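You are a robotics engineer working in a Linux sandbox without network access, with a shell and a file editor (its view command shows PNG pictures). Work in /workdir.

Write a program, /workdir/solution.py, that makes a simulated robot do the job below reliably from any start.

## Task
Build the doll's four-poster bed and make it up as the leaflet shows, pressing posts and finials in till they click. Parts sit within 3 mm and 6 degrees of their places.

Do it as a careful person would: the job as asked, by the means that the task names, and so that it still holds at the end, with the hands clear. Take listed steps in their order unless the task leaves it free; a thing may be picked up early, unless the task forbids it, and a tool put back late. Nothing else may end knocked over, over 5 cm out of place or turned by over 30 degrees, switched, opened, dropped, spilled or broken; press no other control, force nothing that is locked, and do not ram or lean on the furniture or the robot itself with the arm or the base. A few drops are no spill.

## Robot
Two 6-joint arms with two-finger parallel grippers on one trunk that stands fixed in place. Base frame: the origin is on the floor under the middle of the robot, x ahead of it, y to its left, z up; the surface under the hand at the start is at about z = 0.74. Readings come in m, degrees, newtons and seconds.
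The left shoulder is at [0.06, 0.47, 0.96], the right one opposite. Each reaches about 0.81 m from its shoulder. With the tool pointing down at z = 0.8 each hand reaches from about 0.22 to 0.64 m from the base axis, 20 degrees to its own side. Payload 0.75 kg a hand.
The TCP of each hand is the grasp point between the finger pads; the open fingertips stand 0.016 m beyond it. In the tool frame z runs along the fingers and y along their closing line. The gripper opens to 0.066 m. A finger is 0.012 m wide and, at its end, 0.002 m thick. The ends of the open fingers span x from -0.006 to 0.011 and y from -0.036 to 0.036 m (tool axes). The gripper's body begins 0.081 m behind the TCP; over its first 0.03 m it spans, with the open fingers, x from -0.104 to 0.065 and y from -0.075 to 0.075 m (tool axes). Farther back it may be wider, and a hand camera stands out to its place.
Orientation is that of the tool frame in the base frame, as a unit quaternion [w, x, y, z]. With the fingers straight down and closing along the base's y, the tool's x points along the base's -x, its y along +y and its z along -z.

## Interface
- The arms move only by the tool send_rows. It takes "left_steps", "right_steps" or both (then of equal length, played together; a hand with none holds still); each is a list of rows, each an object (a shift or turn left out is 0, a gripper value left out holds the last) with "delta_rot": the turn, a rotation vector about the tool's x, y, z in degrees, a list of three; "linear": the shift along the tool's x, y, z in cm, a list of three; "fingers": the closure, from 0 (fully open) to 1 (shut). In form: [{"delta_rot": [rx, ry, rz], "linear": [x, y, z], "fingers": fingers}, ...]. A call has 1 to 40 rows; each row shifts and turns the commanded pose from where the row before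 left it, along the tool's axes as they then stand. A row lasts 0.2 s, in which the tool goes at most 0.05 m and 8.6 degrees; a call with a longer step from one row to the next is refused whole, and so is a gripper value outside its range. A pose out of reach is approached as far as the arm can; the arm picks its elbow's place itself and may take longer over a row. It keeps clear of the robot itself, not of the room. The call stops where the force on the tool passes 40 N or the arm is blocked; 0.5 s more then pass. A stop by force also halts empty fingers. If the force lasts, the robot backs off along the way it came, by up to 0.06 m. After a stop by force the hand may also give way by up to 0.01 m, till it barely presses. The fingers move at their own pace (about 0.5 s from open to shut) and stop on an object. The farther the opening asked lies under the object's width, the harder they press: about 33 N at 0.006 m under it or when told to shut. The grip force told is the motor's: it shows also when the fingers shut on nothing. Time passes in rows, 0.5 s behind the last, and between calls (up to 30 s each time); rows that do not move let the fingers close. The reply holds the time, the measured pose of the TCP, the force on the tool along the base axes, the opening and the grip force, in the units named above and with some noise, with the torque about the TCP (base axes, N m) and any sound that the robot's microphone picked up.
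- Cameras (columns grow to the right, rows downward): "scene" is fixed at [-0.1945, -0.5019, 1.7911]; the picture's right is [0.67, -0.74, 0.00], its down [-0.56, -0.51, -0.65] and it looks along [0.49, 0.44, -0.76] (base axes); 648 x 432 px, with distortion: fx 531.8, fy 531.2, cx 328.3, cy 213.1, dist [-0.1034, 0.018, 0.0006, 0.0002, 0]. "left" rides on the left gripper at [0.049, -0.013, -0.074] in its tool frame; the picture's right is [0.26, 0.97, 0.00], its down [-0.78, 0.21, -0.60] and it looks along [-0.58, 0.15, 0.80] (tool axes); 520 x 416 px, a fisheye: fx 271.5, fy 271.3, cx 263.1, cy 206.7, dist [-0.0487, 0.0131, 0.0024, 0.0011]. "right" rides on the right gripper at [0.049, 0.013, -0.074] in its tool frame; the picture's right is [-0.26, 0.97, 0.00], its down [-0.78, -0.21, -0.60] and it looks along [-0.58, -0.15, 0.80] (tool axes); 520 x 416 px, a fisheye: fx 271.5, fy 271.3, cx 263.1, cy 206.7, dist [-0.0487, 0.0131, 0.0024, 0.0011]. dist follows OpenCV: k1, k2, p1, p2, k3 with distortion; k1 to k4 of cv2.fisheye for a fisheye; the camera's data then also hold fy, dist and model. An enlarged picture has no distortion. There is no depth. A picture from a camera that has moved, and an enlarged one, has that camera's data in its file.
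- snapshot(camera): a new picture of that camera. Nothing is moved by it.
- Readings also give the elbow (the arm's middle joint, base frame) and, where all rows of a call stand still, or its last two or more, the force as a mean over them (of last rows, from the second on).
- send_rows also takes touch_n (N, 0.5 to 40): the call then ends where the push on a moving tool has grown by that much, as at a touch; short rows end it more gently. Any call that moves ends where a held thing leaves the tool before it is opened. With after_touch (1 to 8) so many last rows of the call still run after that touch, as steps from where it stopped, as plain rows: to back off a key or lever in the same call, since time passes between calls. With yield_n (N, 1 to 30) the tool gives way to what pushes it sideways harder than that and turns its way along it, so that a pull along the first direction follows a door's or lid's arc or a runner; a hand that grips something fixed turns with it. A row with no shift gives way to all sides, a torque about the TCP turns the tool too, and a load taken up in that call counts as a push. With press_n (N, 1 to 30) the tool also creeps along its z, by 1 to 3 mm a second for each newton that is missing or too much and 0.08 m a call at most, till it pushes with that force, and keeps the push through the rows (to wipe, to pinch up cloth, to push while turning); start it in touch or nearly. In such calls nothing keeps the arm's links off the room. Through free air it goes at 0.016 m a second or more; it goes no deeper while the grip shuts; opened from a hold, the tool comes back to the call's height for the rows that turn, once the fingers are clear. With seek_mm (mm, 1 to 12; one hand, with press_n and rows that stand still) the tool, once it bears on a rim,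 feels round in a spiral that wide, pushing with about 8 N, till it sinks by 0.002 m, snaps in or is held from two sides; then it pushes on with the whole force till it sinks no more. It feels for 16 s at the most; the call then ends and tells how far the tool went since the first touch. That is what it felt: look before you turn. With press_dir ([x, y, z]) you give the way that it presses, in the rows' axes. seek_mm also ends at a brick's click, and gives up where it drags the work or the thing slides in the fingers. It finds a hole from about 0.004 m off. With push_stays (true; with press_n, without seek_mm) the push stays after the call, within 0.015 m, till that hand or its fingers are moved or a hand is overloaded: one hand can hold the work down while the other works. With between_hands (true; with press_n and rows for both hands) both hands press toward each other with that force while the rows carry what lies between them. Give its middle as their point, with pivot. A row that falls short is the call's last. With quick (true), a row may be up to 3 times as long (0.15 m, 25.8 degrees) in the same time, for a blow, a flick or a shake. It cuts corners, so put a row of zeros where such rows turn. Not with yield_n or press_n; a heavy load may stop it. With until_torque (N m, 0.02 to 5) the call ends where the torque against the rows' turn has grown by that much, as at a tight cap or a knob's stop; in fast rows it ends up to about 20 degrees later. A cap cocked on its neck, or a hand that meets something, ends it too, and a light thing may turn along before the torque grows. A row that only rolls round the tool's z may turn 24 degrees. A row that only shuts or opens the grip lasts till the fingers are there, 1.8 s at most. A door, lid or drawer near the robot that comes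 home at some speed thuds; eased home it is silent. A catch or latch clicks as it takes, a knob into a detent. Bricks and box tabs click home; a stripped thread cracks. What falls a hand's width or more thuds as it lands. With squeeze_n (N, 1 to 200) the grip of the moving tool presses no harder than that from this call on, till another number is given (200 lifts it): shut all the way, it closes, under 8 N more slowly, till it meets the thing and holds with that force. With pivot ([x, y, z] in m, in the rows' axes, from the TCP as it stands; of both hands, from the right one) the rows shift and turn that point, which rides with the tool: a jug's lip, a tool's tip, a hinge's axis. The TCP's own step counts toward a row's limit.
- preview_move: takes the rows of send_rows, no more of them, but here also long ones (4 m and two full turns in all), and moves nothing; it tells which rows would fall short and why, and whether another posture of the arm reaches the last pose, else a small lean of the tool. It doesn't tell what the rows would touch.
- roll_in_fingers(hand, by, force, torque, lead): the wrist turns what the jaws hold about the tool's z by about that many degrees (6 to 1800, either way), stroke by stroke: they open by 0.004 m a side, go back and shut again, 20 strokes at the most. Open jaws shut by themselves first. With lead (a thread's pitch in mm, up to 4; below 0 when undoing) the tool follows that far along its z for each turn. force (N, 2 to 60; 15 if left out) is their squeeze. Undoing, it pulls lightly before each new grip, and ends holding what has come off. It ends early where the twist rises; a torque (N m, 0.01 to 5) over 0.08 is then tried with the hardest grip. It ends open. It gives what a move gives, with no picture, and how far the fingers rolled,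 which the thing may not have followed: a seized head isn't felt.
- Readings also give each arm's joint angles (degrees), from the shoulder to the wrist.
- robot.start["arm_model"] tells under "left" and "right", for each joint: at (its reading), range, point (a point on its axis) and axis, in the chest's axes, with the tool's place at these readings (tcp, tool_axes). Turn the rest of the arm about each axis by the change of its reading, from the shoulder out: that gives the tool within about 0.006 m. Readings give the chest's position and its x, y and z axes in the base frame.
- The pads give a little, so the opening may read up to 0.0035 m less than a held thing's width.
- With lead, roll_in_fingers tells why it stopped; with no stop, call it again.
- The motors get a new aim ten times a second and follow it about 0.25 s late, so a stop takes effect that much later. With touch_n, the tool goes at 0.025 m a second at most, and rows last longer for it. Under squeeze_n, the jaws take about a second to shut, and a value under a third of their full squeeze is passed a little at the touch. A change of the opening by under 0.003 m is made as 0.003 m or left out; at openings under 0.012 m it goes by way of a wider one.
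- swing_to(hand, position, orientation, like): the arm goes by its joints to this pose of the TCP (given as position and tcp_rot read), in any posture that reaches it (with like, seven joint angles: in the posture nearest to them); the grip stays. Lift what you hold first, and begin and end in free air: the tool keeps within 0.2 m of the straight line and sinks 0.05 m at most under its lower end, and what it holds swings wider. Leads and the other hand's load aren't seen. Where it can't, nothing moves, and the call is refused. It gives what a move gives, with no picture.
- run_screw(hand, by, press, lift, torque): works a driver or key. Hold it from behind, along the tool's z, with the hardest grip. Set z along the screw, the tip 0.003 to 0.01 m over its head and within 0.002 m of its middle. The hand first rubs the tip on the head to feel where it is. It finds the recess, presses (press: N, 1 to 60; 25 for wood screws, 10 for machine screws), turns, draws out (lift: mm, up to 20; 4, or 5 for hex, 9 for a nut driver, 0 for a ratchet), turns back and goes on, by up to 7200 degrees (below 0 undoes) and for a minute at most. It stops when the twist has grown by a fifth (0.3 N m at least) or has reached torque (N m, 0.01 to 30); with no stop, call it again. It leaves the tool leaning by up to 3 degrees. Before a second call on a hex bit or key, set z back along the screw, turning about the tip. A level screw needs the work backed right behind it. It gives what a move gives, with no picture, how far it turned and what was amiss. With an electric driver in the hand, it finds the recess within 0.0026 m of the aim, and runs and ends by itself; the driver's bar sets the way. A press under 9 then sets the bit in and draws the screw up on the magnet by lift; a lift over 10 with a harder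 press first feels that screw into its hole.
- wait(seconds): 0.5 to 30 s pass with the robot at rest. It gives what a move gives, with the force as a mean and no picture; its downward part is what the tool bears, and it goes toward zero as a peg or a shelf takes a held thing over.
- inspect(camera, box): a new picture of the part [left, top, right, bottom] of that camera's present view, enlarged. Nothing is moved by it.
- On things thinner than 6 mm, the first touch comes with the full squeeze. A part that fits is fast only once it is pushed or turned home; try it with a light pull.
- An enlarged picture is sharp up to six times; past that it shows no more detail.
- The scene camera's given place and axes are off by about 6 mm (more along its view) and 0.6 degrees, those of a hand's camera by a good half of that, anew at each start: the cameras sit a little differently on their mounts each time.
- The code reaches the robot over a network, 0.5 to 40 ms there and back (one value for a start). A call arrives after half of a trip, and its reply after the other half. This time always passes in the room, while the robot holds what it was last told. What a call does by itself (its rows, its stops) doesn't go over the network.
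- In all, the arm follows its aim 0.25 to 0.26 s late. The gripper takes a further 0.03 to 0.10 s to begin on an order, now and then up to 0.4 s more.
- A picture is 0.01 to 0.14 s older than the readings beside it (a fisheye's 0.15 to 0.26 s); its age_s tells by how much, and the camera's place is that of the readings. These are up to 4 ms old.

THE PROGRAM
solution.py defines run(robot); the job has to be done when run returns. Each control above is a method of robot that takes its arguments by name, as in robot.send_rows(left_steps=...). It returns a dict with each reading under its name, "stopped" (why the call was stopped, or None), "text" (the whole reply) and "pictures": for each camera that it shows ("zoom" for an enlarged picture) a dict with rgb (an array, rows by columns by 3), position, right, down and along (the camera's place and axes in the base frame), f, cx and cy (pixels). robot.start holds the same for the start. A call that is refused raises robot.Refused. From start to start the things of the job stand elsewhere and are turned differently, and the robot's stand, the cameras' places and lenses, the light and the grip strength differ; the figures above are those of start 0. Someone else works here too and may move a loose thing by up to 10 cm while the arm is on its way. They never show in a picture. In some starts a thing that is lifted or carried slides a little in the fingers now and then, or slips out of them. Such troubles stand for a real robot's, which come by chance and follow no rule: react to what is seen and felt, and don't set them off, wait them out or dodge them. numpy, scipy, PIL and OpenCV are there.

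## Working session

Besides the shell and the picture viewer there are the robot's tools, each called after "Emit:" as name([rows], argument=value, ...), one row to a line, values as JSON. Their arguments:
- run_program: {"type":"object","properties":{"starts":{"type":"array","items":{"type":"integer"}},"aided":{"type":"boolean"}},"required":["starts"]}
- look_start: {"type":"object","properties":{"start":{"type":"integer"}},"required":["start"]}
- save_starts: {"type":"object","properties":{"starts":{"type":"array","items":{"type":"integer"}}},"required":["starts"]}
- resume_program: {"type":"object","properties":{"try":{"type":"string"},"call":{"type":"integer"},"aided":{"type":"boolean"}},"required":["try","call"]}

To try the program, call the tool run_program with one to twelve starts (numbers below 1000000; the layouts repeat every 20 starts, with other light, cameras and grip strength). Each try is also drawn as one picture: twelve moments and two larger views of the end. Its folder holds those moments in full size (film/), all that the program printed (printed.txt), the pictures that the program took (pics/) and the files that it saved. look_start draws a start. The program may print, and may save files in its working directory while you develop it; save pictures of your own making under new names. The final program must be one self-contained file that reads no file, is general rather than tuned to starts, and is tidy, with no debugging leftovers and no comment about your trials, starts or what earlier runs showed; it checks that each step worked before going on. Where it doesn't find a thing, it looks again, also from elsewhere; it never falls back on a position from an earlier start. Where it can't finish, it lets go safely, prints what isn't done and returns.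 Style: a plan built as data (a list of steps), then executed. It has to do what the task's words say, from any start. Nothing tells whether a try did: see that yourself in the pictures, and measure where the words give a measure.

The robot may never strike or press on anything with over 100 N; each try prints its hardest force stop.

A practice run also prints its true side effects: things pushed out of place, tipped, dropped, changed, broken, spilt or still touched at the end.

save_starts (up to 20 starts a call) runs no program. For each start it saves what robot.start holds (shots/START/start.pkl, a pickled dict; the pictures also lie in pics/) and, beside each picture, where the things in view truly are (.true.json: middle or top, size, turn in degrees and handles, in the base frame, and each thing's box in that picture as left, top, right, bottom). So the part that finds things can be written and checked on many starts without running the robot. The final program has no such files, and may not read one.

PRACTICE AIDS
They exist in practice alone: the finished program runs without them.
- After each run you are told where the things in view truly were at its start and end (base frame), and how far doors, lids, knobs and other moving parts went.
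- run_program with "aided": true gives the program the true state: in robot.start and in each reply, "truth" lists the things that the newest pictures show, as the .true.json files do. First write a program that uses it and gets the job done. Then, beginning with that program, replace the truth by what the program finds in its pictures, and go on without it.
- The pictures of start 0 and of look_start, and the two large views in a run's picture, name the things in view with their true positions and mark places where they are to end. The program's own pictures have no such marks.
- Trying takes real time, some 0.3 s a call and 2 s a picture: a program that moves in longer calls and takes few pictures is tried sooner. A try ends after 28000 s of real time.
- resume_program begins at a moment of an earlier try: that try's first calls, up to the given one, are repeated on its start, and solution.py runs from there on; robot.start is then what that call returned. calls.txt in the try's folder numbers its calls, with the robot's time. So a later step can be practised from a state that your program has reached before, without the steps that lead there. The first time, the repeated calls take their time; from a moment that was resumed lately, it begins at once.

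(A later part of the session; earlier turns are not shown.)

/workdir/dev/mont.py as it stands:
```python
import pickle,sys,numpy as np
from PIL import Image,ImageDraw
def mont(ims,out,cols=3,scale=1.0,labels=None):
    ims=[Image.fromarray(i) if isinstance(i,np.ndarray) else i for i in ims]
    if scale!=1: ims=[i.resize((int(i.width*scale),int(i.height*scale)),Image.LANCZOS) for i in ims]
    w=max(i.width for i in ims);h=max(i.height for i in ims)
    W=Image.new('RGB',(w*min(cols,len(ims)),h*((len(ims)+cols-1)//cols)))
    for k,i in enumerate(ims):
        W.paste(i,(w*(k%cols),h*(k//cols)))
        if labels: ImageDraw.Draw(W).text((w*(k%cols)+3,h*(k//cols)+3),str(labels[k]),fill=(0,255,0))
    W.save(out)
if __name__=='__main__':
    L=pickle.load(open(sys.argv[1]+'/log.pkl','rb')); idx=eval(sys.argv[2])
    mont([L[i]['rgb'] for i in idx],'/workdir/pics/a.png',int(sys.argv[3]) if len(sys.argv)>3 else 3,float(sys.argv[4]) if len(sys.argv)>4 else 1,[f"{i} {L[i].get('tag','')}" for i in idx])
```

```bash
cd /workdir; cut -c1-230 /tmp/kine1.txt | grep -E "FAIL|!|<" | head -20; wc -l /tmp/kine1.txt; for s in 20 54; do echo == $s; sed -e 's/bed@.*//' runs/030_start$s/printed.txt | cut -c1-170 | grep -vE "^(\[[0-9 ]*\] (seen|surveyed)|DUMP)" | head -75; done
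```

```text
8 |tru l2.3(30>30) |hea l0.3(30>30) |foo r0.9(45>45) |mat l3.8(40>40) |pil l2.9(20>21) |qui l5.2(40>41) |pos r0.6(50>50) pr0.3 |pos r1.4(70>20) l1.5(0>90) <the left arm has no free way.> <no grip brings the post to its place> FAIL
18 |tru r3.4(50>50) |hea l1.8(45>45) |foo r0.8(45>45) |mat l0.7(30>30) r7.0(40>42) |pil l0.0(0>0) l0.0(0>0) l0.0(0>0) l0.0(0>0) <the pillow cannot be taken the right> <no grip brings the pillow to its pla> FAIL |qui l0.5(30>30) r3
28 |tru l2.4(30>30) |hea l0.3(30>30) |foo r0.7(45>45) |mat l3.9(40>40) |pil l2.6(20>21) |qui l5.2(30>32) |pos r0.6(50>50) pr0.3 |pos r1.3(70>20) l1.5(0>90) <the left arm has no free way.> <no grip brings the post to its place> FAI
38 |tru r4.1(50>50) |hea l1.6(45>45) |foo r0.9(45>45) |mat l0.6(30>30) r7.4(40>42) |pil l0.0(0>0) l0.0(0>0) l0.0(0>0) l0.0(0>0) <the pillow cannot be taken the right> <no grip brings the pillow to its pla> FAIL |qui l0.5(30>30) r4
25 /tmp/kine1.txt
== 20
[42 90] examined 0.78 trundle@[-107.9   24.5    9.4] yaw160.9 tilt0.0 (true [-108   24    9] 161 0)
[42 90] plan left 1.79 True 10 10
[52 104] gripped 0.3mm 7.7mm 10.0mm
[55 107] in hand 0.64 trundle@[-108.3   24.6   32.5] yaw160.9 tilt0.2 (true [-108   24   32] 161 0) 
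[58 116] in hand 0.75 trundle@[-10.6  -0.1  39.3] yaw-0.0 tilt0.4 (true [-10   0  39] 0 0) 
[59 118] brought [-0.1 -0.4 -1. ] [ 0.16  0.02 -0.05] [-0.5  0.3  0.4]
[60 120] brought [-4.2 -1.5  0.4] [ 0.11  0.26 -0.1 ] [-6.8  5.   4.1]
[66 128] there 0.64 trundle@[ 3.1 -1.  27.4] yaw0.1 tilt0.0 (true [ 4 -1 27] 0 0) 
[70 134] there 0.53 trundle@[39.1 -0.1 26.4] yaw0.1 tilt0.0 (true [40  0 27] 0 0) 
[70 134] pushed 25.0mm [-0.9 -0.8 -0.4] [-0.12  0.21  0.09] [ 0.6 -0.2  0. ] [-0.    0.01  0.14] trundle@[39.1 -0.1 26.4] yaw0.1 tilt0.0 (true [40  0 27] 0 0) 
[73 137] there 0.53 trundle@[57.5 -0.2 26.4] yaw-0.1 tilt0.0 (true [58  0 27] 0 0) 
[73 137] pushed 5.0mm [-0.9 -0.8  0.1] [-0.07  0.14 -0.11] [-0.9 -0.4  0. ] [-0.    0.   -0.08] trundle@[57.5 -0.2 26.4] yaw-0.1 tilt0.0 (true [58  0 27] 0 0) 
[76 140] there 0.47 trundle@[63.   0.2 26.4] yaw0.0 tilt0.0 (true [63  0 27] 0 0) 
[76 140] pushed 0.0mm [-0.7 -0.1  0.3] [-0.11  0.13 -0.02] [-0.7 -0.   0. ] [0.   0.   0.03] trundle@[63.   0.2 26.4] yaw0.0 tilt0.0 (true [63  0 27] 0 0) 
[80 144] check 0.78 1.00 1.40 trundle@[62.8  0.2 26.3] yaw0.1 tilt1.4 (true [63  0 27] 0 0) 
real 439 cpu 42
[86 156] examined 0.74 headboard@[-110.1  184.9   28.6] yaw-0.0 tilt0.3 (true [-110  185   28] 0 0)
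[86 156] plan left 0.25 True 15 15
[95 169] gripped 0.2mm 3.1mm 4.0mm
[98 172] in hand 0.92 headboard@[-111.2  185.2   54.1] yaw0.2 tilt1.0 (true [-111  185   53] 0 1) 
[104 185] in hand 0.82 headboard@[75.8 70.2 88. ] yaw-89.4 tilt1.3 (true [76 70 87] -89 1) 
[105 188] brought [-1.  -0.2 -2.7] [0.26 0.25 0.06] [ 5.4 -3.6  0. ]
[114 194] align 0.73 [-0.9 -0.4 -2.2] [-0.19  0.38  0.14] changed [-0.3 -0.5 -0.3] [-0.32 -0.01 -0.08] headboard@[74.3 67.8 77. ] yaw-89.8 tilt0.4 (true [74 68 76] -90 0)
[123 203] align 0.70 [-0.5  0.6  0.1] [0.77 0.49 0.13] changed [0.1 0.7 0.4] [ 0.58 -0.15  0.02] headboard@[74.7 68.4 79.3] yaw-89.8 tilt0.9 (true [75 68 78] -90 1) 
[132 211] align 0.75 [ 0.2 -0.1 -0.7] [ 0.21 -0.03 -0.09] changed [0.  0.2 0.3] [ 0.13 -0.01 -0.06] headboard@[75.2 67.9 78.5] yaw-90.0 tilt0.2 (true [75 68 78] -90 0) 
[132 211] settled 0.3mm [ 0.2 -0.1  1.3] [ 0.21 -0.03 -0.09]
[133 214] brought [ 0.9 -0.7  4.5] [-0.03 -0.26 -0.02] [-1.7  0.6  7. ]
[134 215] brought [-0.2  0.3 -0.8] [-0.01  0.26  0.06] [ 0.  -1.  -1.3]
[134 215] settled 0.4mm [-0.2  0.3  1.7] [-0.01  0.26  0.06]
[135 216] brought [ 0.7 -0.2  1.9] [-0.11 -0.16  0.02] [0.1 0.  0.6]
[138 218] entered? 0.70 [ 0.2 -1.9 -4.4] [-1.82  0.16  0.06] headboard@[75.3 67.  72.8] yaw-89.9 tilt1.8 (true [75 68 72] -90 0) 
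[139 220] brought [ 0.5 -0.6  2.6] [-0.05 -0.1   0.09] [-0.4 -1.   4.1]
[145 225] check 0.90 0.90 0.60 headboard@[75.5 67.6 66.7] yaw-89.9 tilt0.6 (true [75 68 66] -90 0) 
real 694 cpu 56
[151 236] examined 0.85 footboard@[-109.8 -183.9   16.8] yaw0.3 tilt0.3 (true [-110 -185   17] 0 0)
[151 236] plan right 2.44 True 45 45
[161 251] gripped 0.3mm 3.1mm 4.0mm
[164 254] in hand 0.86 footboard@[-109.3 -186.7   42.7] yaw0.4 tilt2.1 (true [-109 -186   42] 0 0) 
[173 285] in hand 0.91 footboard@[ 77.6 -68.8  83.3] yaw-90.4 tilt2.9 (true [ 78 -69  82] 269 3) 
[174 288] brought [-0.2 -1.   0.4] [-0.03  0.25 -0.12] [-3.  -5.   1.4]
[183 295] align 0.66 [-0.7 -0.3 -0.1] [-0.    0.41 -0.05] changed [ 0.   0.1 -0.2] [-0.02  0.    0.  ] footboard@[ 74.7 -68.4  68.2] yaw-90.0 tilt0.4 (true [ 75 -69  67] 
[189 302] settled 0.5mm [-0.4 -0.2  1.8] [ 0.02  0.33 -0.12]
[190 304] brought [-0.4 -0.2 -1.1] [-0.15 -0.22  0.26] [2.4 2.4 1.1]
[193 305] entered? 0.78 [-0.2 -0.2 -7.1] [-0.1  -0.48  0.07] footboard@[ 74.8 -68.3  59.1] yaw-89.9 tilt0.5 (true [ 75 -68  59] -90 0) 
[194 308] brought [ 0.  -0.1  1.8] [-0.04 -0.05  0.02] [-2.5 -3.9  3.3]
[200 313] check 0.83 0.90 0.50 footboard@[ 74.5 -68.2  55.6] yaw-90.0 tilt0.5 (true [ 75 -69  55] -90 0) 
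real 988 cpu 72
[206 325] examined 0.68 mattress@[ 54.3 388.2   9.2] yaw170.4 tilt0.5 (true [ 55 388   9] -9 0)
[206 325] plan left 2.76 True 40 40
[216 341] gripped 0.5mm 56.1mm 56.0mm
[219 344] in hand 0.64 mattress@[ 53.4 388.5  33.2] yaw170.0 tilt2.5 (true [ 54 388  33] -10 0) 
[227 372] in hand 0.51 mattress@[74.9  0.1 73.6] yaw-0.1 tilt3.1 (true [75  0 72] 180 4) 
[235 381] align 0.52 [1.  0.3 0.5] [ 0.17  0.86 -0.08] changed [0.8 0.  0.1] [0.11 0.16 0.11] mattress@[75.6  0.3 61.5] yaw-0.1 tilt3.1 (true [76  0 60] 180 4) 
[241 390] brought [-0.2  0.8  1.7] [0.01 0.13 0.08] [ 0.8 -0.8  0.9]
[246 394] check 0.70 2.70 2.30 mattress@[74.8  0.5 50.6] yaw0.1 tilt2.3 (true [75  0 48] 180 0) 
Trouble: the mattress does not sit right.
[252 405] examined 0.50 mattress@[74.4  0.9 50.5] yaw0.9 tilt3.2 (true [75  0 48] 180 0)
Trouble: no grip brings the mattress to its place.
[258 415] examined 0.68 mattress@[74.7  0.3 49.9] yaw1.3 tilt1.5 (true [75  0 48] 180 0)
Trouble: no grip brings the mattress to its place.
[264 432] examined 0.74 mattress@[74.1  1.6 50.3] yaw0.1 tilt0.1 (true [75  0 48] 180 0)
Trouble: no grip brings the mattress to its place.
[270 445] examined 0.82 mattress@[73.   2.8 50. ] yaw1.4 tilt0.3 (true [75  0 48] 180 0)
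Trouble: no grip brings the mattress to its place.
[276 463] examined 0.95 mattress@[74.5  0.8 49.3] yaw0.8 tilt0.6 (true [75  0 48] 180 0)
Trouble: no grip brings the mattress to its place.
[282 477] examined 0.80 mattress@[74.7  0.4 49.4] yaw0.8 tilt0.3 (true [75  0 48] 180 0)
Trouble: no grip brings the mattress to its place.
[288 494] examined 0.72 mattress@[75.  -0.3 50. ] yaw0.6 tilt2.1 (true [75  0 48] 180 0)
Trouble: no grip brings the mattress to its place.
FAILED 4 mattress
== 54
[42 98] examined 0.74 trundle@[-117.1  -47.7    9.3] yaw-119.5 tilt0.2 (true [-117  -48    9] 240 0)
[42 98] plan left 0.97 True 30 30
[52 114] gripped 0.8mm 7.6mm 10.0mm
[55 116] in hand 0.55 trundle@[-118.8  -47.1   31.1] yaw-120.0 tilt0.6 (true [-119  -47   31] 240 0) 
[59 132] in hand 0.41 trundle@[-7.4  1.8 39.5] yaw0.6 tilt1.7 (true [-7  2 39] 1 0) 
[60 141] brought [-0.4  0.1 -0.5] [0.   0.04 0.28] [-2.2  3.   0.2]
[61 142] brought [-0.5  0.3  1. ] [-0.32  0.05  0.09] [-1.   2.9  0.9]
[67 149] there 0.73 trundle@[ 6.1  0.3 28.1] yaw0.1 tilt1.5 (true [ 7  1 27] 0 0) 
[71 154] there 0.59 trundle@[38.6  0.7 26.4] yaw0.1 tilt0.0 (true [39  0 27] 0 0) 
[71 154] pushed 25.0mm [-1.6 -0.2 -1. ] [0.15 0.29 0.09] [-0.2  0.6  0. ] [0.   0.01 0.11] trundle@[38.6  0.7 26.4] yaw0.1 tilt0.0 (true [39  0 27] 0 0) 
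[74 157] there 0.59 trundle@[57.8  0.3 26.4] yaw-0.1 tilt0.0 (true [58  0 27] 0 0) 
[74 157] pushed 5.0mm [-0.5 -1.   0.7] [-0.21  0.2  -0.07] [-0.5  0.   0. ] [-0.    0.01 -0.04] trundle@[57.8  0.3 26.4] yaw-0.1 tilt0.0 (true [58  0 27] 0 0) 
[77 160] there 0.81 trundle@[63.4  0.3 26.4] yaw-0.0 tilt0.0 (true [64  0 27] 0 0) 
[77 160] pushed 0.0mm [ 0.3 -1.1  1.6] [-0.15 -0.4  -0.4 ] [0.  0.2 0. ] [-0.    0.01  0.02] trundle@[63.4  0.3 26.4] yaw-0.0 tilt0.0 (true [64  0 27] 0 0) 
[81 164] check 0.89 0.50 0.80 trundle@[63.3  0.5 26.5] yaw-0.1 tilt0.8 (true [64  0 27] 0 0) 
real 479 cpu 56
[87 176] examined 0.84 headboard@[-110.3  185.    28.6] yaw-0.1 tilt0.2 (true [-110  185   28] 0 0)
[87 176] plan left 0.28 True 15 15
[97 189] gripped 0.5mm 3.2mm 4.0mm
[100 192] in hand 0.75 headboard@[-109.6  184.4   54.5] yaw-179.8 tilt2.7 (true [-109  184   53] 0 1) 
[106 206] in hand 0.70 headboard@[73.3 69.3 85. ] yaw89.9 tilt0.7 (true [73 69 85] -90 2) 
[107 208] brought [-0.2  0.5 -0.8] [-0.28  0.09  0.1 ] [-0.2  0.3  0.9]
[116 215] align 0.57 [ 0.7 -2.3 -0.6] [-1.57 -0.07  0.  ] changed [-0.2 -1.3 -0.9] [-1.44  0.26  0.09] headboard@[75.8 66.6 78.6] yaw90.0 tilt1.6 (true [76 67 79] -90 2) 
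[125 224] align 0.62 [-0.2 -0.5  1.4] [-0.49 -0.41  0.08] changed [ 0.1 -0.3  1.5] [-0.08  0.17  0.17] headboard@[74.7 67.9 80.6] yaw90.1 tilt0.6 (true [74 68 81] -90 1) 
[134 232] align 0.64 [-0.6  0.7  0.5] [-0.2  -0.08 -0.08] changed [0.3 0.1 1.8] [-0.13  0.01 -0.01] headboard@[74.5 68.9 79.7] yaw89.9 tilt0.2 (true [74 69 79] 270 0) 
[143 240] align 0.61 [ 0.5 -1.   1.8] [-0.49 -0.42 -0.14] changed [-0.1 -0.2  0.6] [ 0.01  0.13 -0.06] headboard@[75.4 67.3 81. ] yaw89.8 tilt0.6 (true [75 67 80] 270 1) 
[149 247] settled 1.2mm [1.  0.1 2.9] [ 0.1  -0.01  0.06]
[150 249] brought [ 1.5 -1.4  5.1] [-0.04 -0.16 -0.02] [-2.5  1.7  7.3]
[151 250] brought [-0.2 -0.8 -1. ] [ 0.1   0.25 -0.05] [ 4.6 -4.  -0.1]
[157 256] settled 0.8mm [-0.2  0.7  0.7] [0.35 0.43 0.15]
[158 258] brought [ 1.8 -0.9  5.3] [-0.1  -0.5  -0.08] [ 2.8 -2.4  2.9]
[159 259] brought [-1.1 -0.  -2.2] [0.08 0.16 0.01] [ 0.6 -1.1 -1.9]
[168 265] align 0.60 [0.9 0.4 0.6] [0.16 0.25 0.12] changed [-0.   0.5 -0.4] [-0.02  0.06  0.06] headboard@[76.2 68.2 79.8] yaw90.1 tilt0.3 (true [76 68 79] -90 0) 
[177 274] align 0.62 [-0.9 -0.4  0.8] [-0.42  0.21 -0.09] changed [-0.3 -0.4  1.1] [-0.05  0.01 -0.04] headboard@[74.4 67.7 80. ] yaw89.9 tilt0.5 (true [74 68 78] 270 0) 
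[186 282] align 0.52 [ 0.8 -1.9 -1.1] [ 0.25  0.02 -0.37] changed [ 0.1  0.1 -0.7] [ 0.08  0.02 -0.03] headboard@[76.  66.  78.1] yaw89.6 tilt0.3 (true [76 66 77] 270 0) 
[192 290] settled 0.7mm [-0.2  0.6  0.7] [0.13 0.05 0.16]
[193 291] brought [-0.1  0.1 -0.5] [ 0.1  -0.06 -0.09] [0.7 0.  0.3]
[196 292] entered? 0.61 [-0.   0.4 -6.4] [ 0.2  -0.16  0.08] headboard@[75.1 68.2 70.8] yaw90.0 tilt0.3 (true [75 68 70] -90 0) 
[197 295] brought [ 0.2 -0.4  2.4] [-0.19 -0.14  0.05] [ 0.7 -1.2  4.9]
[203 300] check 0.81 1.10 0.80 headboard@[75.8 67.5 66.8] yaw89.8 tilt0.8 (true [76 68 66] -90 0) 
real 958 cpu 80
[209 313] examined 0.74 footboard@[-109.7 -184.9   17.9] yaw0.0 tilt1.3 (true [-110 -185   17] 0 0)
[209 313] plan right 2.18 True 45 45
[219 328] gripped 0.7mm 3.2mm 4.0mm
[222 331] in hand 0.82 footboard@[-109.2 -185.6   39.3] yaw-179.2 tilt1.8 (true [-110 -185   39] 1 0) 
[231 361] in hand 0.88 footboard@[ 76.3 -67.8  77.8] yaw89.7 tilt1.8 (true [ 77 -68  77] 270 2) 
[232 364] brought [-0.6  1.1 -2. ] [ 0.27  0.3  -0.07] [0.4 1.  0. ]
[241 371] align 0.81 [-0.4 -0.4 -5.1] [-0.62  0.5  -0.05] changed [ 0.3 -0.  -0.2] [-0.03  0.02 -0.12] footboard@[ 74.6 -68.3  63.1] yaw89.9 tilt0.8 (true [ 75 -68  63] 2
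[247 378] settled 2.7mm [1.6 1.4 5.2] [-0.7   0.63 -0.74]
[248 380] brought [2.  2.1 5.8] [ 0.15 -0.3   0.13] [2.7 5.8 0.2]
[249 381] brought [-0.4  1.1 -1.8] [ 0.42  0.35 -0.26] [ 4.3  5.6 -2. ]
[255 387] settled 0.5mm [-0.2  0.2  1.7] [-0.31  0.66 -0.4 ]
[256 389] brought [0.5 0.3 4.4] [ 0.09  0.12 -0.36] [ 1.8  1.5 -0.2]
[257 390] brought [ 0.3 -0.5 -3.6] [-0.21  0.08 -0.15] [ 3.7  4.1 -1.4]
[266 396] align 0.80 [-0.3 -0.4 -2.2] [-0.43 -0.13  0.31] changed [0.5 0.5 0.3] [-0.26 -0.22  0.11] footboard@[ 74.2 -68.7  66. ] yaw90.1 tilt0.4 (true [ 74 -69  65] -90 
[275 405] align 0.69 [0.5 1.4 0.6] [ 0.46 -0.12 -0.13] changed [ 0.4 -0.1  0.2] [ 0.22 -0.06  0.01] footboard@[ 74.8 -67.2  68.8] yaw89.7 tilt0.5 (true [ 75 -67  68] 270 
[284 413] align 0.69 [-0.   1.2  0.3] [0.01 0.21 0.04] changed [-0.3  0.4  0.1] [ 0.05  0.05 -0.  ] footboard@[ 74.5 -67.3  68.5] yaw89.9 tilt0.2 (true [ 74 -67  68] 270 
[286 417] settled 0.4mm [-0.1 -0.   2. ] [-0.29  0.48 -0.48]
[287 419] brought [1.1 1.1 4.3] [ 0.19 -0.16 -0.02] [1.4 2.8 1.1]
[288 420] brought [-0.3  1.2 -1.1] [0.17 0.22 0.14] [ 4.1  4.7 -1.4]
[291 422] settled 0.4mm [-0.3  0.2  1.8] [-0.02  0.49  0.01]
[292 424] brought [0.7 1.  2.8] [ 0.39 -0.09  0.23] [-0.2 -0.9  1.2]
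[293 425] brought [-1.1  1.6 -0.1] [ 0.08  0.13 -0.04] [ 0.8  0.3 -1.7]
[302 432] align 0.79 [0.2 0.2 1.2] [-0.5   0.45 -0.74] changed [0.2 0.  0.1] [0.01 0.3  0.06] footboard@[ 74.7 -68.1  69.4] yaw89.1 tilt0.7 (true [ 75 -68  69] 269 1) 
[308 440] settled 0.6mm [-0.1  0.5  1.2] [-0.36  0.32 -0.36]
[309 441] brought [1.5 2.5 6.3] [ 0.22 -0.43  0.04] [2.9 4.3 1.1]
[310 442] brought [-0.2  1.4  0.1] [ 0.15 -0.09  0.11] [ 5.9  4.5 -1.1]
[316 448] settled 1.0mm [ 0.3 -0.2  3.6] [-0.48  0.37 -0.69]
[317 450] brought [0.7 0.3 0.8] [ 0.01 -0.05 -0.07] [ 4.3  5.  -1.8]
[320 450] entered? 0.80 [ 0.3 -0.  -5.2] [-0.11 -0.47  0.02] footboard@[ 74.7 -68.5  61. ] yaw89.8 tilt0.5 (true [ 74 -68  61] 270 0) 
[321 454] brought [0.  0.3 1.8] [ 0.05 -0.07  0.06] [-4.3 -5.5  1.6]
[327 458] check 0.81 0.70 0.20 footboard@[ 74.3 -68.4  55.6] yaw89.6 tilt0.1 (true [ 75 -68  55] 270 0) 
real 1527 cpu 104
[333 473] examined 0.65 mattress@[ -2.5 396.5   5.4] yaw94.0 tilt21.0 (true [ -2 389   9] -86 0)
[333 473] plan left 3.03 True 33 30
```

```bash
cd /workdir; for s in 26 30 33; do echo == $s; sed -e 's/bed@.*//' -e 's/(true.*//' runs/030_start$s/printed.txt | cut -c1-135 | grep -vE "^(\[[0-9 ]*\] (seen|surveyed|there|brought|pushed)|DUMP)" | awk '/does not sit/{print; exit}{print}' ; done
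```

```text
== 26
[42 87] examined 0.69 trundle@[-124.6   90.     9.3] yaw-3.7 tilt0.5 
[42 87] plan left 2.29 True 30 30
[51 100] gripped 0.8mm 7.7mm 10.0mm
[54 102] in hand 0.64 trundle@[-123.8   90.9   31.6] yaw-3.0 tilt0.9 
[57 108] in hand 0.78 trundle@[-11.7  -0.3  41.5] yaw-0.1 tilt0.4 
[80 140] check 0.57 1.00 2.50 trundle@[62.9  0.3 25.7] yaw-0.6 tilt2.5 
real 449 cpu 39
[86 153] examined 0.84 headboard@[-109.9  185.1   28.6] yaw-0.0 tilt0.3 
[86 153] plan left 0.33 True 30 30
[95 166] gripped 0.3mm 3.1mm 4.0mm
[98 169] in hand 0.90 headboard@[-111.   183.4   53. ] yaw-0.3 tilt1.5 
[104 185] in hand 0.94 headboard@[79.5 67.9 91.1] yaw-89.8 tilt2.3 
[114 194] align 0.80 [0.5 0.4 0.4] [0.64 0.7  0.24] changed [0.3 0.  0.4] [0.01 0.21 0.02] headboard@[76.2 68.1 79.6] yaw-89.9 tilt0.9 
[117 198] settled 0.3mm [0.  0.2 0.9] [0.07 0.13 0.  ]
[121 201] entered? 0.79 [-0.5  0.3 -4.6] [-0.16 -0.    0.1 ] headboard@[74.9 68.6 72.6] yaw-90.0 tilt0.2 
[128 209] check 0.85 1.50 0.60 headboard@[74.9 68.1 67.1] yaw-90.3 tilt0.6 
real 683 cpu 52
[134 220] examined 0.82 footboard@[-110.6 -184.9   18. ] yaw-0.2 tilt0.6 
[134 220] plan right 0.89 True 45 45
[144 235] gripped 0.7mm 3.1mm 4.0mm
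[147 238] in hand 0.79 footboard@[-110.3 -185.4   42.8] yaw179.8 tilt0.9 
[155 266] in hand 0.89 footboard@[ 75.9 -67.9  78.3] yaw89.4 tilt0.4 
[163 273] align 0.75 [-0.3 -0.1 -0.5] [ 0.27 -0.09 -0.14] changed [-0.2 -0.1 -0. ] [-0.    0.14 -0.09] footboard@[ 74.5 -67.7  67.7] ya
[163 273] settled 0.3mm [-0.3 -0.1  1.5] [ 0.27 -0.09 -0.14]
[167 278] entered? 0.84 [-0.1  0.1 -5.6] [-0.14  0.12 -0.04] footboard@[ 74.8 -67.4  60.6] yaw90.0 tilt0.2 
[174 286] check 0.81 0.60 0.10 footboard@[ 75.  -67.6  55.5] yaw90.0 tilt0.0 
real 951 cpu 66
[180 297] examined 0.61 mattress@[-31.1 203.7   9. ] yaw-0.0 tilt0.3 
[180 297] plan left 3.78 True 40 40
[189 317] gripped 0.6mm 56.3mm 56.0mm
[192 320] in hand 0.89 mattress@[-30.6 204.2  34. ] yaw0.1 tilt0.8 
[199 341] in hand 0.59 mattress@[71.1 -2.2 80.9] yaw-0.6 tilt12.1 
[208 351] align 0.57 [ 1.   0.4 -0.3] [0.49 0.1  0.24] changed [ 0.6 -0.2  0.2] [-0.02  0.17  0.03] mattress@[73.7  0.7 64.4] yaw0.3 ti
[220 365] check 0.72 2.50 1.60 mattress@[75.5  1.8 50. ] yaw0.2 tilt1.6 
Trouble: the mattress does not sit right.
== 30
[42 93] examined 0.51 trundle@[-95.4 -74.    8.5] yaw-90.3 tilt0.4 
[42 93] plan right 0.13 False 0 0
[53 109] gripped 0.9mm 7.8mm 10.0mm
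[56 112] in hand 0.70 trundle@[-95.4 -72.2  31.7] yaw-90.4 tilt0.1 
[59 121] in hand 0.77 trundle@[   0.6 -161.4   22.7] yaw89.9 tilt0.2 
[68 135] examined 0.76 trundle@[  -0.3 -156.6    9.1] yaw90.2 tilt0.1 
[68 135] plan right 1.48 True 30 30
[80 153] gripped 1.1mm 7.8mm 10.0mm
[83 155] in hand 0.46 trundle@[  -2.2 -155.2   30.9] yaw89.9 tilt0.4 
[87 170] in hand 0.58 trundle@[-12.2  -0.1  38.7] yaw0.2 tilt0.3 
[111 198] check 0.60 1.00 3.60 trundle@[63.1  0.1 25.5] yaw0.1 tilt3.6 
real 561 cpu 53
[117 210] examined 0.75 headboard@[-109.9  184.9   29.6] yaw0.7 tilt0.8 
[117 210] plan left 0.75 True 45 45
[127 225] gripped 0.4mm 3.0mm 4.0mm
[130 228] in hand 0.85 headboard@[-110.7  186.1   52.5] yaw-179.9 tilt1.4 
[138 255] in hand 0.91 headboard@[76.3 65.5 90.2] yaw-90.5 tilt0.6 
[148 265] align 0.82 [-0.2 -0.6  0.7] [0.48 0.55 0.27] changed [-0.1  0.4  0. ] [ 0.22 -0.06 -0.25] headboard@[75.2 67.  79.9] yaw-89.8
[157 273] align 0.78 [-0.5  0.7 -4.2] [ 0.44  0.31 -0.33] changed [ 0.  -0.  -0.3] [-0.18 -0.06 -0.18] headboard@[74.7 68.3 75. ] yaw-9
[163 280] settled 1.9mm [-0.8  1.  -2. ] [-0.14  0.26 -0.23]
[171 288] settled 0.8mm [-0.4 -0.7  1.3] [ 0.05  0.39 -0.07]
[182 298] align 0.80 [ 0.7 -1.6  0.9] [ 0.23 -0.29 -0.46] changed [ 0.1  0.3 -0. ] [0.41 0.06 0.02] headboard@[75.4 66.  80.1] yaw-90.5
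[188 306] settled 1.2mm [-0.3 -1.1  2.5] [-0.26 -0.14  0.02]
[196 314] settled 0.8mm [ 0.6 -0.3  2.8] [-0.2   0.05 -0.31]
[207 324] align 0.79 [-0.2 -0.4  0.1] [ 0.04  0.49 -0.14] changed [ 0.4 -0.6  0.1] [ 0.02  0.33 -0.25] headboard@[74.2 67.8 79.3] yaw-9
[216 333] align 0.79 [-0.7 -0.1 -0.5] [ 0.1   0.67 -0.05] changed [-0.1 -0.1 -0.1] [-0.14  0.02  0.07] headboard@[73.8 68.  78.7] yaw-8
[217 335] settled 0.3mm [ 0.1 -0.1  1.8] [ 0.11  0.45 -0.05]
[221 338] entered? 0.82 [ 0.2  0.1 -6.1] [ 0.45  0.42 -0.01] headboard@[74.5 68.1 71.2] yaw-89.8 tilt0.6 
[228 346] check 0.84 1.00 0.40 headboard@[74.2 67.6 66.8] yaw-89.6 tilt0.4 
real 1134 cpu 74
[234 361] examined 0.76 footboard@[-110.7 -184.6   18.9] yaw0.3 tilt2.2 
[234 361] plan right 0.37 True 29 30
[244 377] gripped 0.5mm 3.2mm 4.0mm
[247 380] in hand 0.71 footboard@[-111.1 -184.5   41.9] yaw-0.2 tilt1.1 
[254 403] in hand 0.87 footboard@[ 80.4 -68.6  81.3] yaw90.2 tilt2.3 
[264 413] align 0.72 [-1.1  0.3 -2.6] [-0.75  0.68 -0.27] changed [-0.1 -0.1 -0. ] [-0.3   0.08  0.02] footboard@[ 74.1 -67.1  65.6] ya
[270 421] settled 0.9mm [-0.8  0.1  0.6] [-0.03  0.48  0.  ]
[274 423] entered? 0.73 [-0.6 -0.6 -5. ] [-0.32  0.97  0.08] footboard@[ 74.8 -67.9  61.2] yaw90.6 tilt1.0 
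[281 431] check 0.78 1.10 0.70 footboard@[ 74.2 -67.4  55.5] yaw90.7 tilt0.7 
real 1427 cpu 89
[287 447] examined 0.62 mattress@[-105.4   43.6    9.3] yaw120.6 tilt3.1 
[287 447] plan right 4.53 True 21 23
[297 477] gripped 0.5mm 55.6mm 56.0mm
[300 480] in hand 0.75 mattress@[-105.4   44.    32. ] yaw-59.6 tilt3.9 
[307 499] in hand 0.65 mattress@[74.3 -0.4 83.8] yaw-0.2 tilt18.6 
[316 509] align 0.31 [-2.2 -1.1 -3.5] [ 0.01 -0.29 -0.14] changed [ 0.2 -0.1 -0.3] [-0.18  0.09  0.01] mattress@[68.6 -0.8 62.9] yaw0.3
[328 522] check 0.63 1.10 0.50 mattress@[75.2  0.6 48.8] yaw-0.0 tilt0.3 
real 1717 cpu 113
[334 536] examined 0.43 pillow@[-167.3  210.9    4.2] yaw28.1 tilt20.6 
[334 536] plan left 3.27 True 19 28
[343 551] gripped 0.9mm 42.9mm 44.0mm
[346 553] in hand 0.70 pillow@[-165.7  210.9   29.5] yaw-155.0 tilt20.8 
[353 576] in hand 0.65 pillow@[73.9 47.5 90.6] yaw0.6 tilt19.6 
[362 585] align 0.48 [-0.   0.7 -2.5] [ 0.76 -0.14  0.37] changed [-0.1  0.2 -0.1] [0.09 0.01 0.18] pillow@[70.8 45.  71.7] yaw0.3 tilt
[370 595] check 0.65 2.80 1.20 pillow@[75.7 42.4 63.2] yaw-0.8 tilt0.7 
Trouble: the pillow does not sit right.
== 33
[42 86] examined 0.67 trundle@[-89.9  22.8   9.5] yaw10.3 tilt0.5 
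[42 86] plan right 1.27 True 40 40
[52 106] gripped 0.3mm 7.8mm 10.0mm
[55 108] in hand 0.64 trundle@[-89.6  22.2  34.4] yaw9.9 tilt0.4 
[58 113] in hand 0.66 trundle@[-10.7   0.2  38.2] yaw0.3 tilt0.4 
[80 138] check 0.57 0.20 1.60 trundle@[63.5  0.3 26.2] yaw-0.3 tilt1.6 
real 406 cpu 37
[86 151] examined 0.82 headboard@[-110.   184.9   28.7] yaw0.2 tilt0.3 
[86 151] plan right 4.54 True 55 55
[96 171] gripped 0.3mm 3.0mm 4.0mm
[99 174] in hand 0.80 headboard@[-110.9  183.8   52.2] yaw0.0 tilt0.8 
[106 195] in hand 0.83 headboard@[75.5 68.4 91.3] yaw-90.2 tilt1.1 
[116 204] align 0.76 [0.7 0.3 1.3] [ 0.97 -0.79  0.31] changed [0.2 0.3 0.8] [ 0.27 -0.25  0.11] headboard@[75.4 68.  80.4] yaw-89.7 ti
[125 213] align 0.63 [-0.3  0.3 -2.5] [ 0.58 -0.87  0.77] changed [ 0.4  0.2 -0.2] [ 0.22 -0.14 -0.2 ] headboard@[74.3 68.  76.7] yaw-8
[134 221] align 0.71 [ 0.1 -0.5  0.2] [ 0.46 -1.13  0.55] changed [0.  0.  0.5] [-0.09  0.05  0.07] headboard@[74.5 67.3 79.4] yaw-89.5
[140 228] settled 0.8mm [-0.6  0.   1. ] [ 0.69 -0.59  0.53]
[144 231] entered? 0.73 [-0.3  0.  -5.6] [-0.01 -0.35  0.45] headboard@[74.5 68.  71.6] yaw-89.5 tilt0.3 
[151 238] check 0.88 1.00 0.40 headboard@[76.  68.5 66.6] yaw-90.0 tilt0.4 
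real 755 cpu 55
[157 253] examined 0.65 footboard@[-110.6 -183.9   16.8] yaw-0.1 tilt1.9 
[157 253] plan right 0.48 True 29 30
[166 266] gripped 0.6mm 3.0mm 4.0mm
[169 268] in hand 0.77 footboard@[-110.3 -182.8   42.2] yaw-179.5 tilt4.1 
[175 282] in hand 0.77 footboard@[ 78.8 -67.6  77.1] yaw-89.9 tilt3.2 
[185 291] align 0.66 [-0.3  0.7  1.3] [ 1.05 -0.61  0.18] changed [-0.3  0.2  1.2] [ 0.36 -0.06  0.05] footboard@[ 74.8 -67.5  69.5] ya
[194 300] align 0.67 [ 0.3 -0.   0.2] [ 0.64 -0.39  0.12] changed [0.2 0.  0.2] [ 0.02  0.02 -0.04] footboard@[ 75.6 -68.1  68.4] yaw-8
[199 307] settled 0.4mm [0.  0.  1.9] [ 0.57 -0.23  0.34]
[203 309] entered? 0.69 [ 0.2 -0.4 -5.7] [-0.35  0.67  0.  ] footboard@[ 75.8 -68.2  60.5] yaw-89.8 tilt0.8 
[210 317] check 0.85 0.50 0.70 footboard@[ 75.5 -68.1  55.5] yaw-90.0 tilt0.7 
real 1014 cpu 71
[216 329] examined 0.74 mattress@[-30.6 204.7  10.1] yaw-0.3 tilt1.2 
[216 329] plan left 1.17 False 29 30
[226 350] gripped 0.9mm 55.9mm 56.0mm
[229 353] in hand 0.77 mattress@[-32.4 205.4  33.4] yaw-0.5 tilt1.6 
[232 358] in hand 0.67 mattress@[-82.1  38.7  25.9] yaw0.2 tilt0.7 
[241 376] examined 0.48 mattress@[-79.7  40.9  10.2] yaw0.2 tilt1.2 
[241 376] plan right 4.83 True 20 25
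[252 406] gripped 0.9mm 55.6mm 56.0mm
[255 408] in hand 0.86 mattress@[-77.7  41.7  34.8] yaw0.5 tilt0.1 
[261 421] in hand 0.62 mattress@[70.4  2.  81.2] yaw0.2 tilt20.6 
[270 430] align 0.63 [-0.2 -0.1 -1.7] [ 0.61 -0.37 -0.09] changed [ 0.1 -0.1  0.1] [ 0.34 -0.18  0.04] mattress@[70.1  0.2 66.3] yaw-0.
[281 444] check 0.62 2.40 1.90 mattress@[75.5 -0.4 50.3] yaw0.1 tilt1.9 
Trouble: the mattress does not sit right.
```

```bash
cd /workdir; cat dev/fits.py; cat dev/env.py dev/at.py; ls runs/030_start20 | grep -v fit_; ls runs/030_start20 | grep fit_ | tr '\n' ' '; python3 dev/fits.py 030_start20 1 206 246 
```

```text
import sys,glob,cv2,numpy as np
sys.path.insert(0,'/workdir/dev')
from mont import mont
run=sys.argv[1]; ims=[];lab=[]
for n in sys.argv[3:]:
    im=cv2.imread(f'/workdir/runs/{run}/fit_{int(n):04d}.jpg')[...,::-1]
    for k in range(im.shape[1]//520): ims.append(np.ascontiguousarray(im[:,520*k:520*k+520])); lab.append(n)
mont(ims,'/tmp/a.png',int(sys.argv[2]),min(1,1800/520/int(sys.argv[2])),lab)
import pickle,sys,json,glob,time,os
for f in sorted(glob.glob('/workdir/src/[a-z]_*.py')): exec(compile(open(f).read(),f,'exec'))
np.set_printoptions(precision=4,suppress=True,linewidth=200)
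sys.path.insert(0,'/workdir/dev')
from mont import mont
def truth(start):
    T={}
    for c in ['scene','left','right']:
        for t in json.load(open(f'/workdir/shots/{start%20}/pics/000_{c}.true.json'))['things']: T[(t['name'],tuple(t['centre']))]=t
    tr=list(T.values()); b=[t for t in tr if 'grey' in t['name']][0]['centre']
    return tr,np.array([b[0],b[1],0.749])
def readpose(p,O=0): return frame(p['position']-O,Rotation.from_matrix(np.c_[p['right'],p['down'],p['along']]).as_matrix())
def draw(v,bodies,fitted,k=1.5,reach=3):
    im=cv2.resize(v.rgb.astype(np.uint8),None,fx=k,fy=k,interpolation=cv2.INTER_CUBIC)
    P,u,n,m,o=outline(v,bodies,fitted,4)
    if not len(P): return im
    off,s=find_edges(v,u,n,m,reach)
    for j,x in enumerate(u): cv2.circle(im,tuple(((x+0.5)*k*16-8).astype(int)),12,(0,255,0) if abs(off[j])<1.2 and s[j]>.12 else (255,0,255),-1,cv2.LINE_AA,4)
    return im
def calls(run):
    f=open(f'/workdir/runs/{run}/calls.pkl' if '/' not in run else run+'/calls.pkl','rb'); L=[]
    while True:
        try: L.append(pickle.load(f))
        except EOFError: return L
def pics(run): return [(k,n,a,next(iter(r['pictures'].values()))) for k,(n,a,r) in enumerate(calls(run)) if n in('snapshot','inspect') and isinstance(r,dict)]
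KIND={'linen trundle':'trundle','striped mattress':'mattress','patchwork quilt':'quilt','bed pillow':'pillow','canopy frame':'canopy','brass finial':'finial','bed post':'post','headboard':'headboard','footboard':'footboard'}
LYING=frame([0,0,.0059],turn(Y,90))
def middle_of(kind): P=np.concatenate([s.points for s in SHAPES[kind]]); return (P.min(0)+P.max(0))/2
def survey(run):
    out=[]
    for d in pickle.load(open(f'/workdir/runs/{run}/survey.pkl','rb')):
        v=View(dict(rgb=d['rgb'],f=d['f'][0],fy=d['f'][1],cx=d['c'][0],cy=d['c'][1]),Body(local=d['cam'])); v.rgb=d['rgb'].astype(np.float32); v.mat=d['mat']
        out.append((v,d['centre'],hand_figure(d['hand'],d['T'],.066)))
    return out
def examined(kind):
    out=[]
    for f in sorted(glob.glob('/workdir/runs/*/examined.pkl')):
        for k,pose,vs,txt in pickle.load(open(f,'rb')):
            if k==kind:
                V=[]
                for d in vs:
                    v=View(dict(rgb=d['rgb'],f=d['f'][0],fy=d['f'][1],cx=d['c'][0],cy=d['c'][1]),Body(local=d['cam'])); v.rgb=d['rgb']; v.mat=d['mat']; V.append(v)
                out.append((pose,V,txt))
    return out
# offline: room state of a dump, with both arms at the readings of a later call.  usage: exec(open('dev/at.py').read()); R=room_at(run,tag,call)
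exec(open('/workdir/dev/env.py').read())
def room_at(run,tag,call=None,src=None):
    D=pickle.load(open(f'/workdir/runs/{src or run}/state_{tag}.pkl','rb'))
    class F: start=D['start']
    R=Job(F); R.parts=[Part(d['kind']) for d in D['parts']]
    for p,d in zip(R.parts,D['parts']): p.__dict__.update(d); p.parent=R.bed if p.placed else None
    if 'bed' in D: R.bed.local,R.bed.doubt=D['bed']
    L=calls(run); n0=int(round(first_call(run)))
    for a,d in zip(R.arms,D['arms']):
        a.offsets.__dict__.update(d['o']); a.lead.__dict__.update(d['l']); a.camera.local=d['cam']; a.mat_tone=d['tone']; a.aim=d['aim']
        k=(call or D['n'])-n0
        while 'left_position' not in L[k][2]: k-=1
        a.read(L[k][2])
    R.L,R.n0=L,n0
    return R
def first_call(run): return len(open(f'/workdir/runs/{run}/calls.txt').read().strip().split('\n'))-(len(calls(run))-1)
calls.pkl
calls.txt
film
film.png
pics
printed.txt
solution.py
state_01_trundle.pkl
state_02_headboard.pkl
state_03_footboard.pkl
state_survey.pkl
fit_0042.jpg fit_0046.jpg fit_0049.jpg fit_0055.jpg fit_0058.jpg fit_0066.jpg fit_0070.jpg fit_0073.jpg fit_0076.jpg fit_0080.jpg fit_0086.jpg fit_0090.jpg fit_0093.jpg fit_0098.jpg fit_0104.jpg fit_0114.jpg fit_0123.jpg fit_0132.jpg fit_0138.jpg fit_0145.jpg fit_0151.jpg fit_0155.jpg fit_0158.jpg fit_0164.jpg fit_0173.jpg fit_0183.jpg fit_0193.jpg fit_0200.jpg fit_0206.jpg fit_0210.jpg fit_0213.jpg fit_0219.jpg fit_0227.jpg fit_0235.jpg fit_0246.jpg fit_0252.jpg fit_0258.jpg fit_0264.jpg fit_0270.jpg fit_0276.jpg fit_0282.jpg fit_0288.jpg 
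```

```bash
cd /workdir; python3 dev/fits.py 030_start20 3 206 246 276
```

```text
(no output)
```

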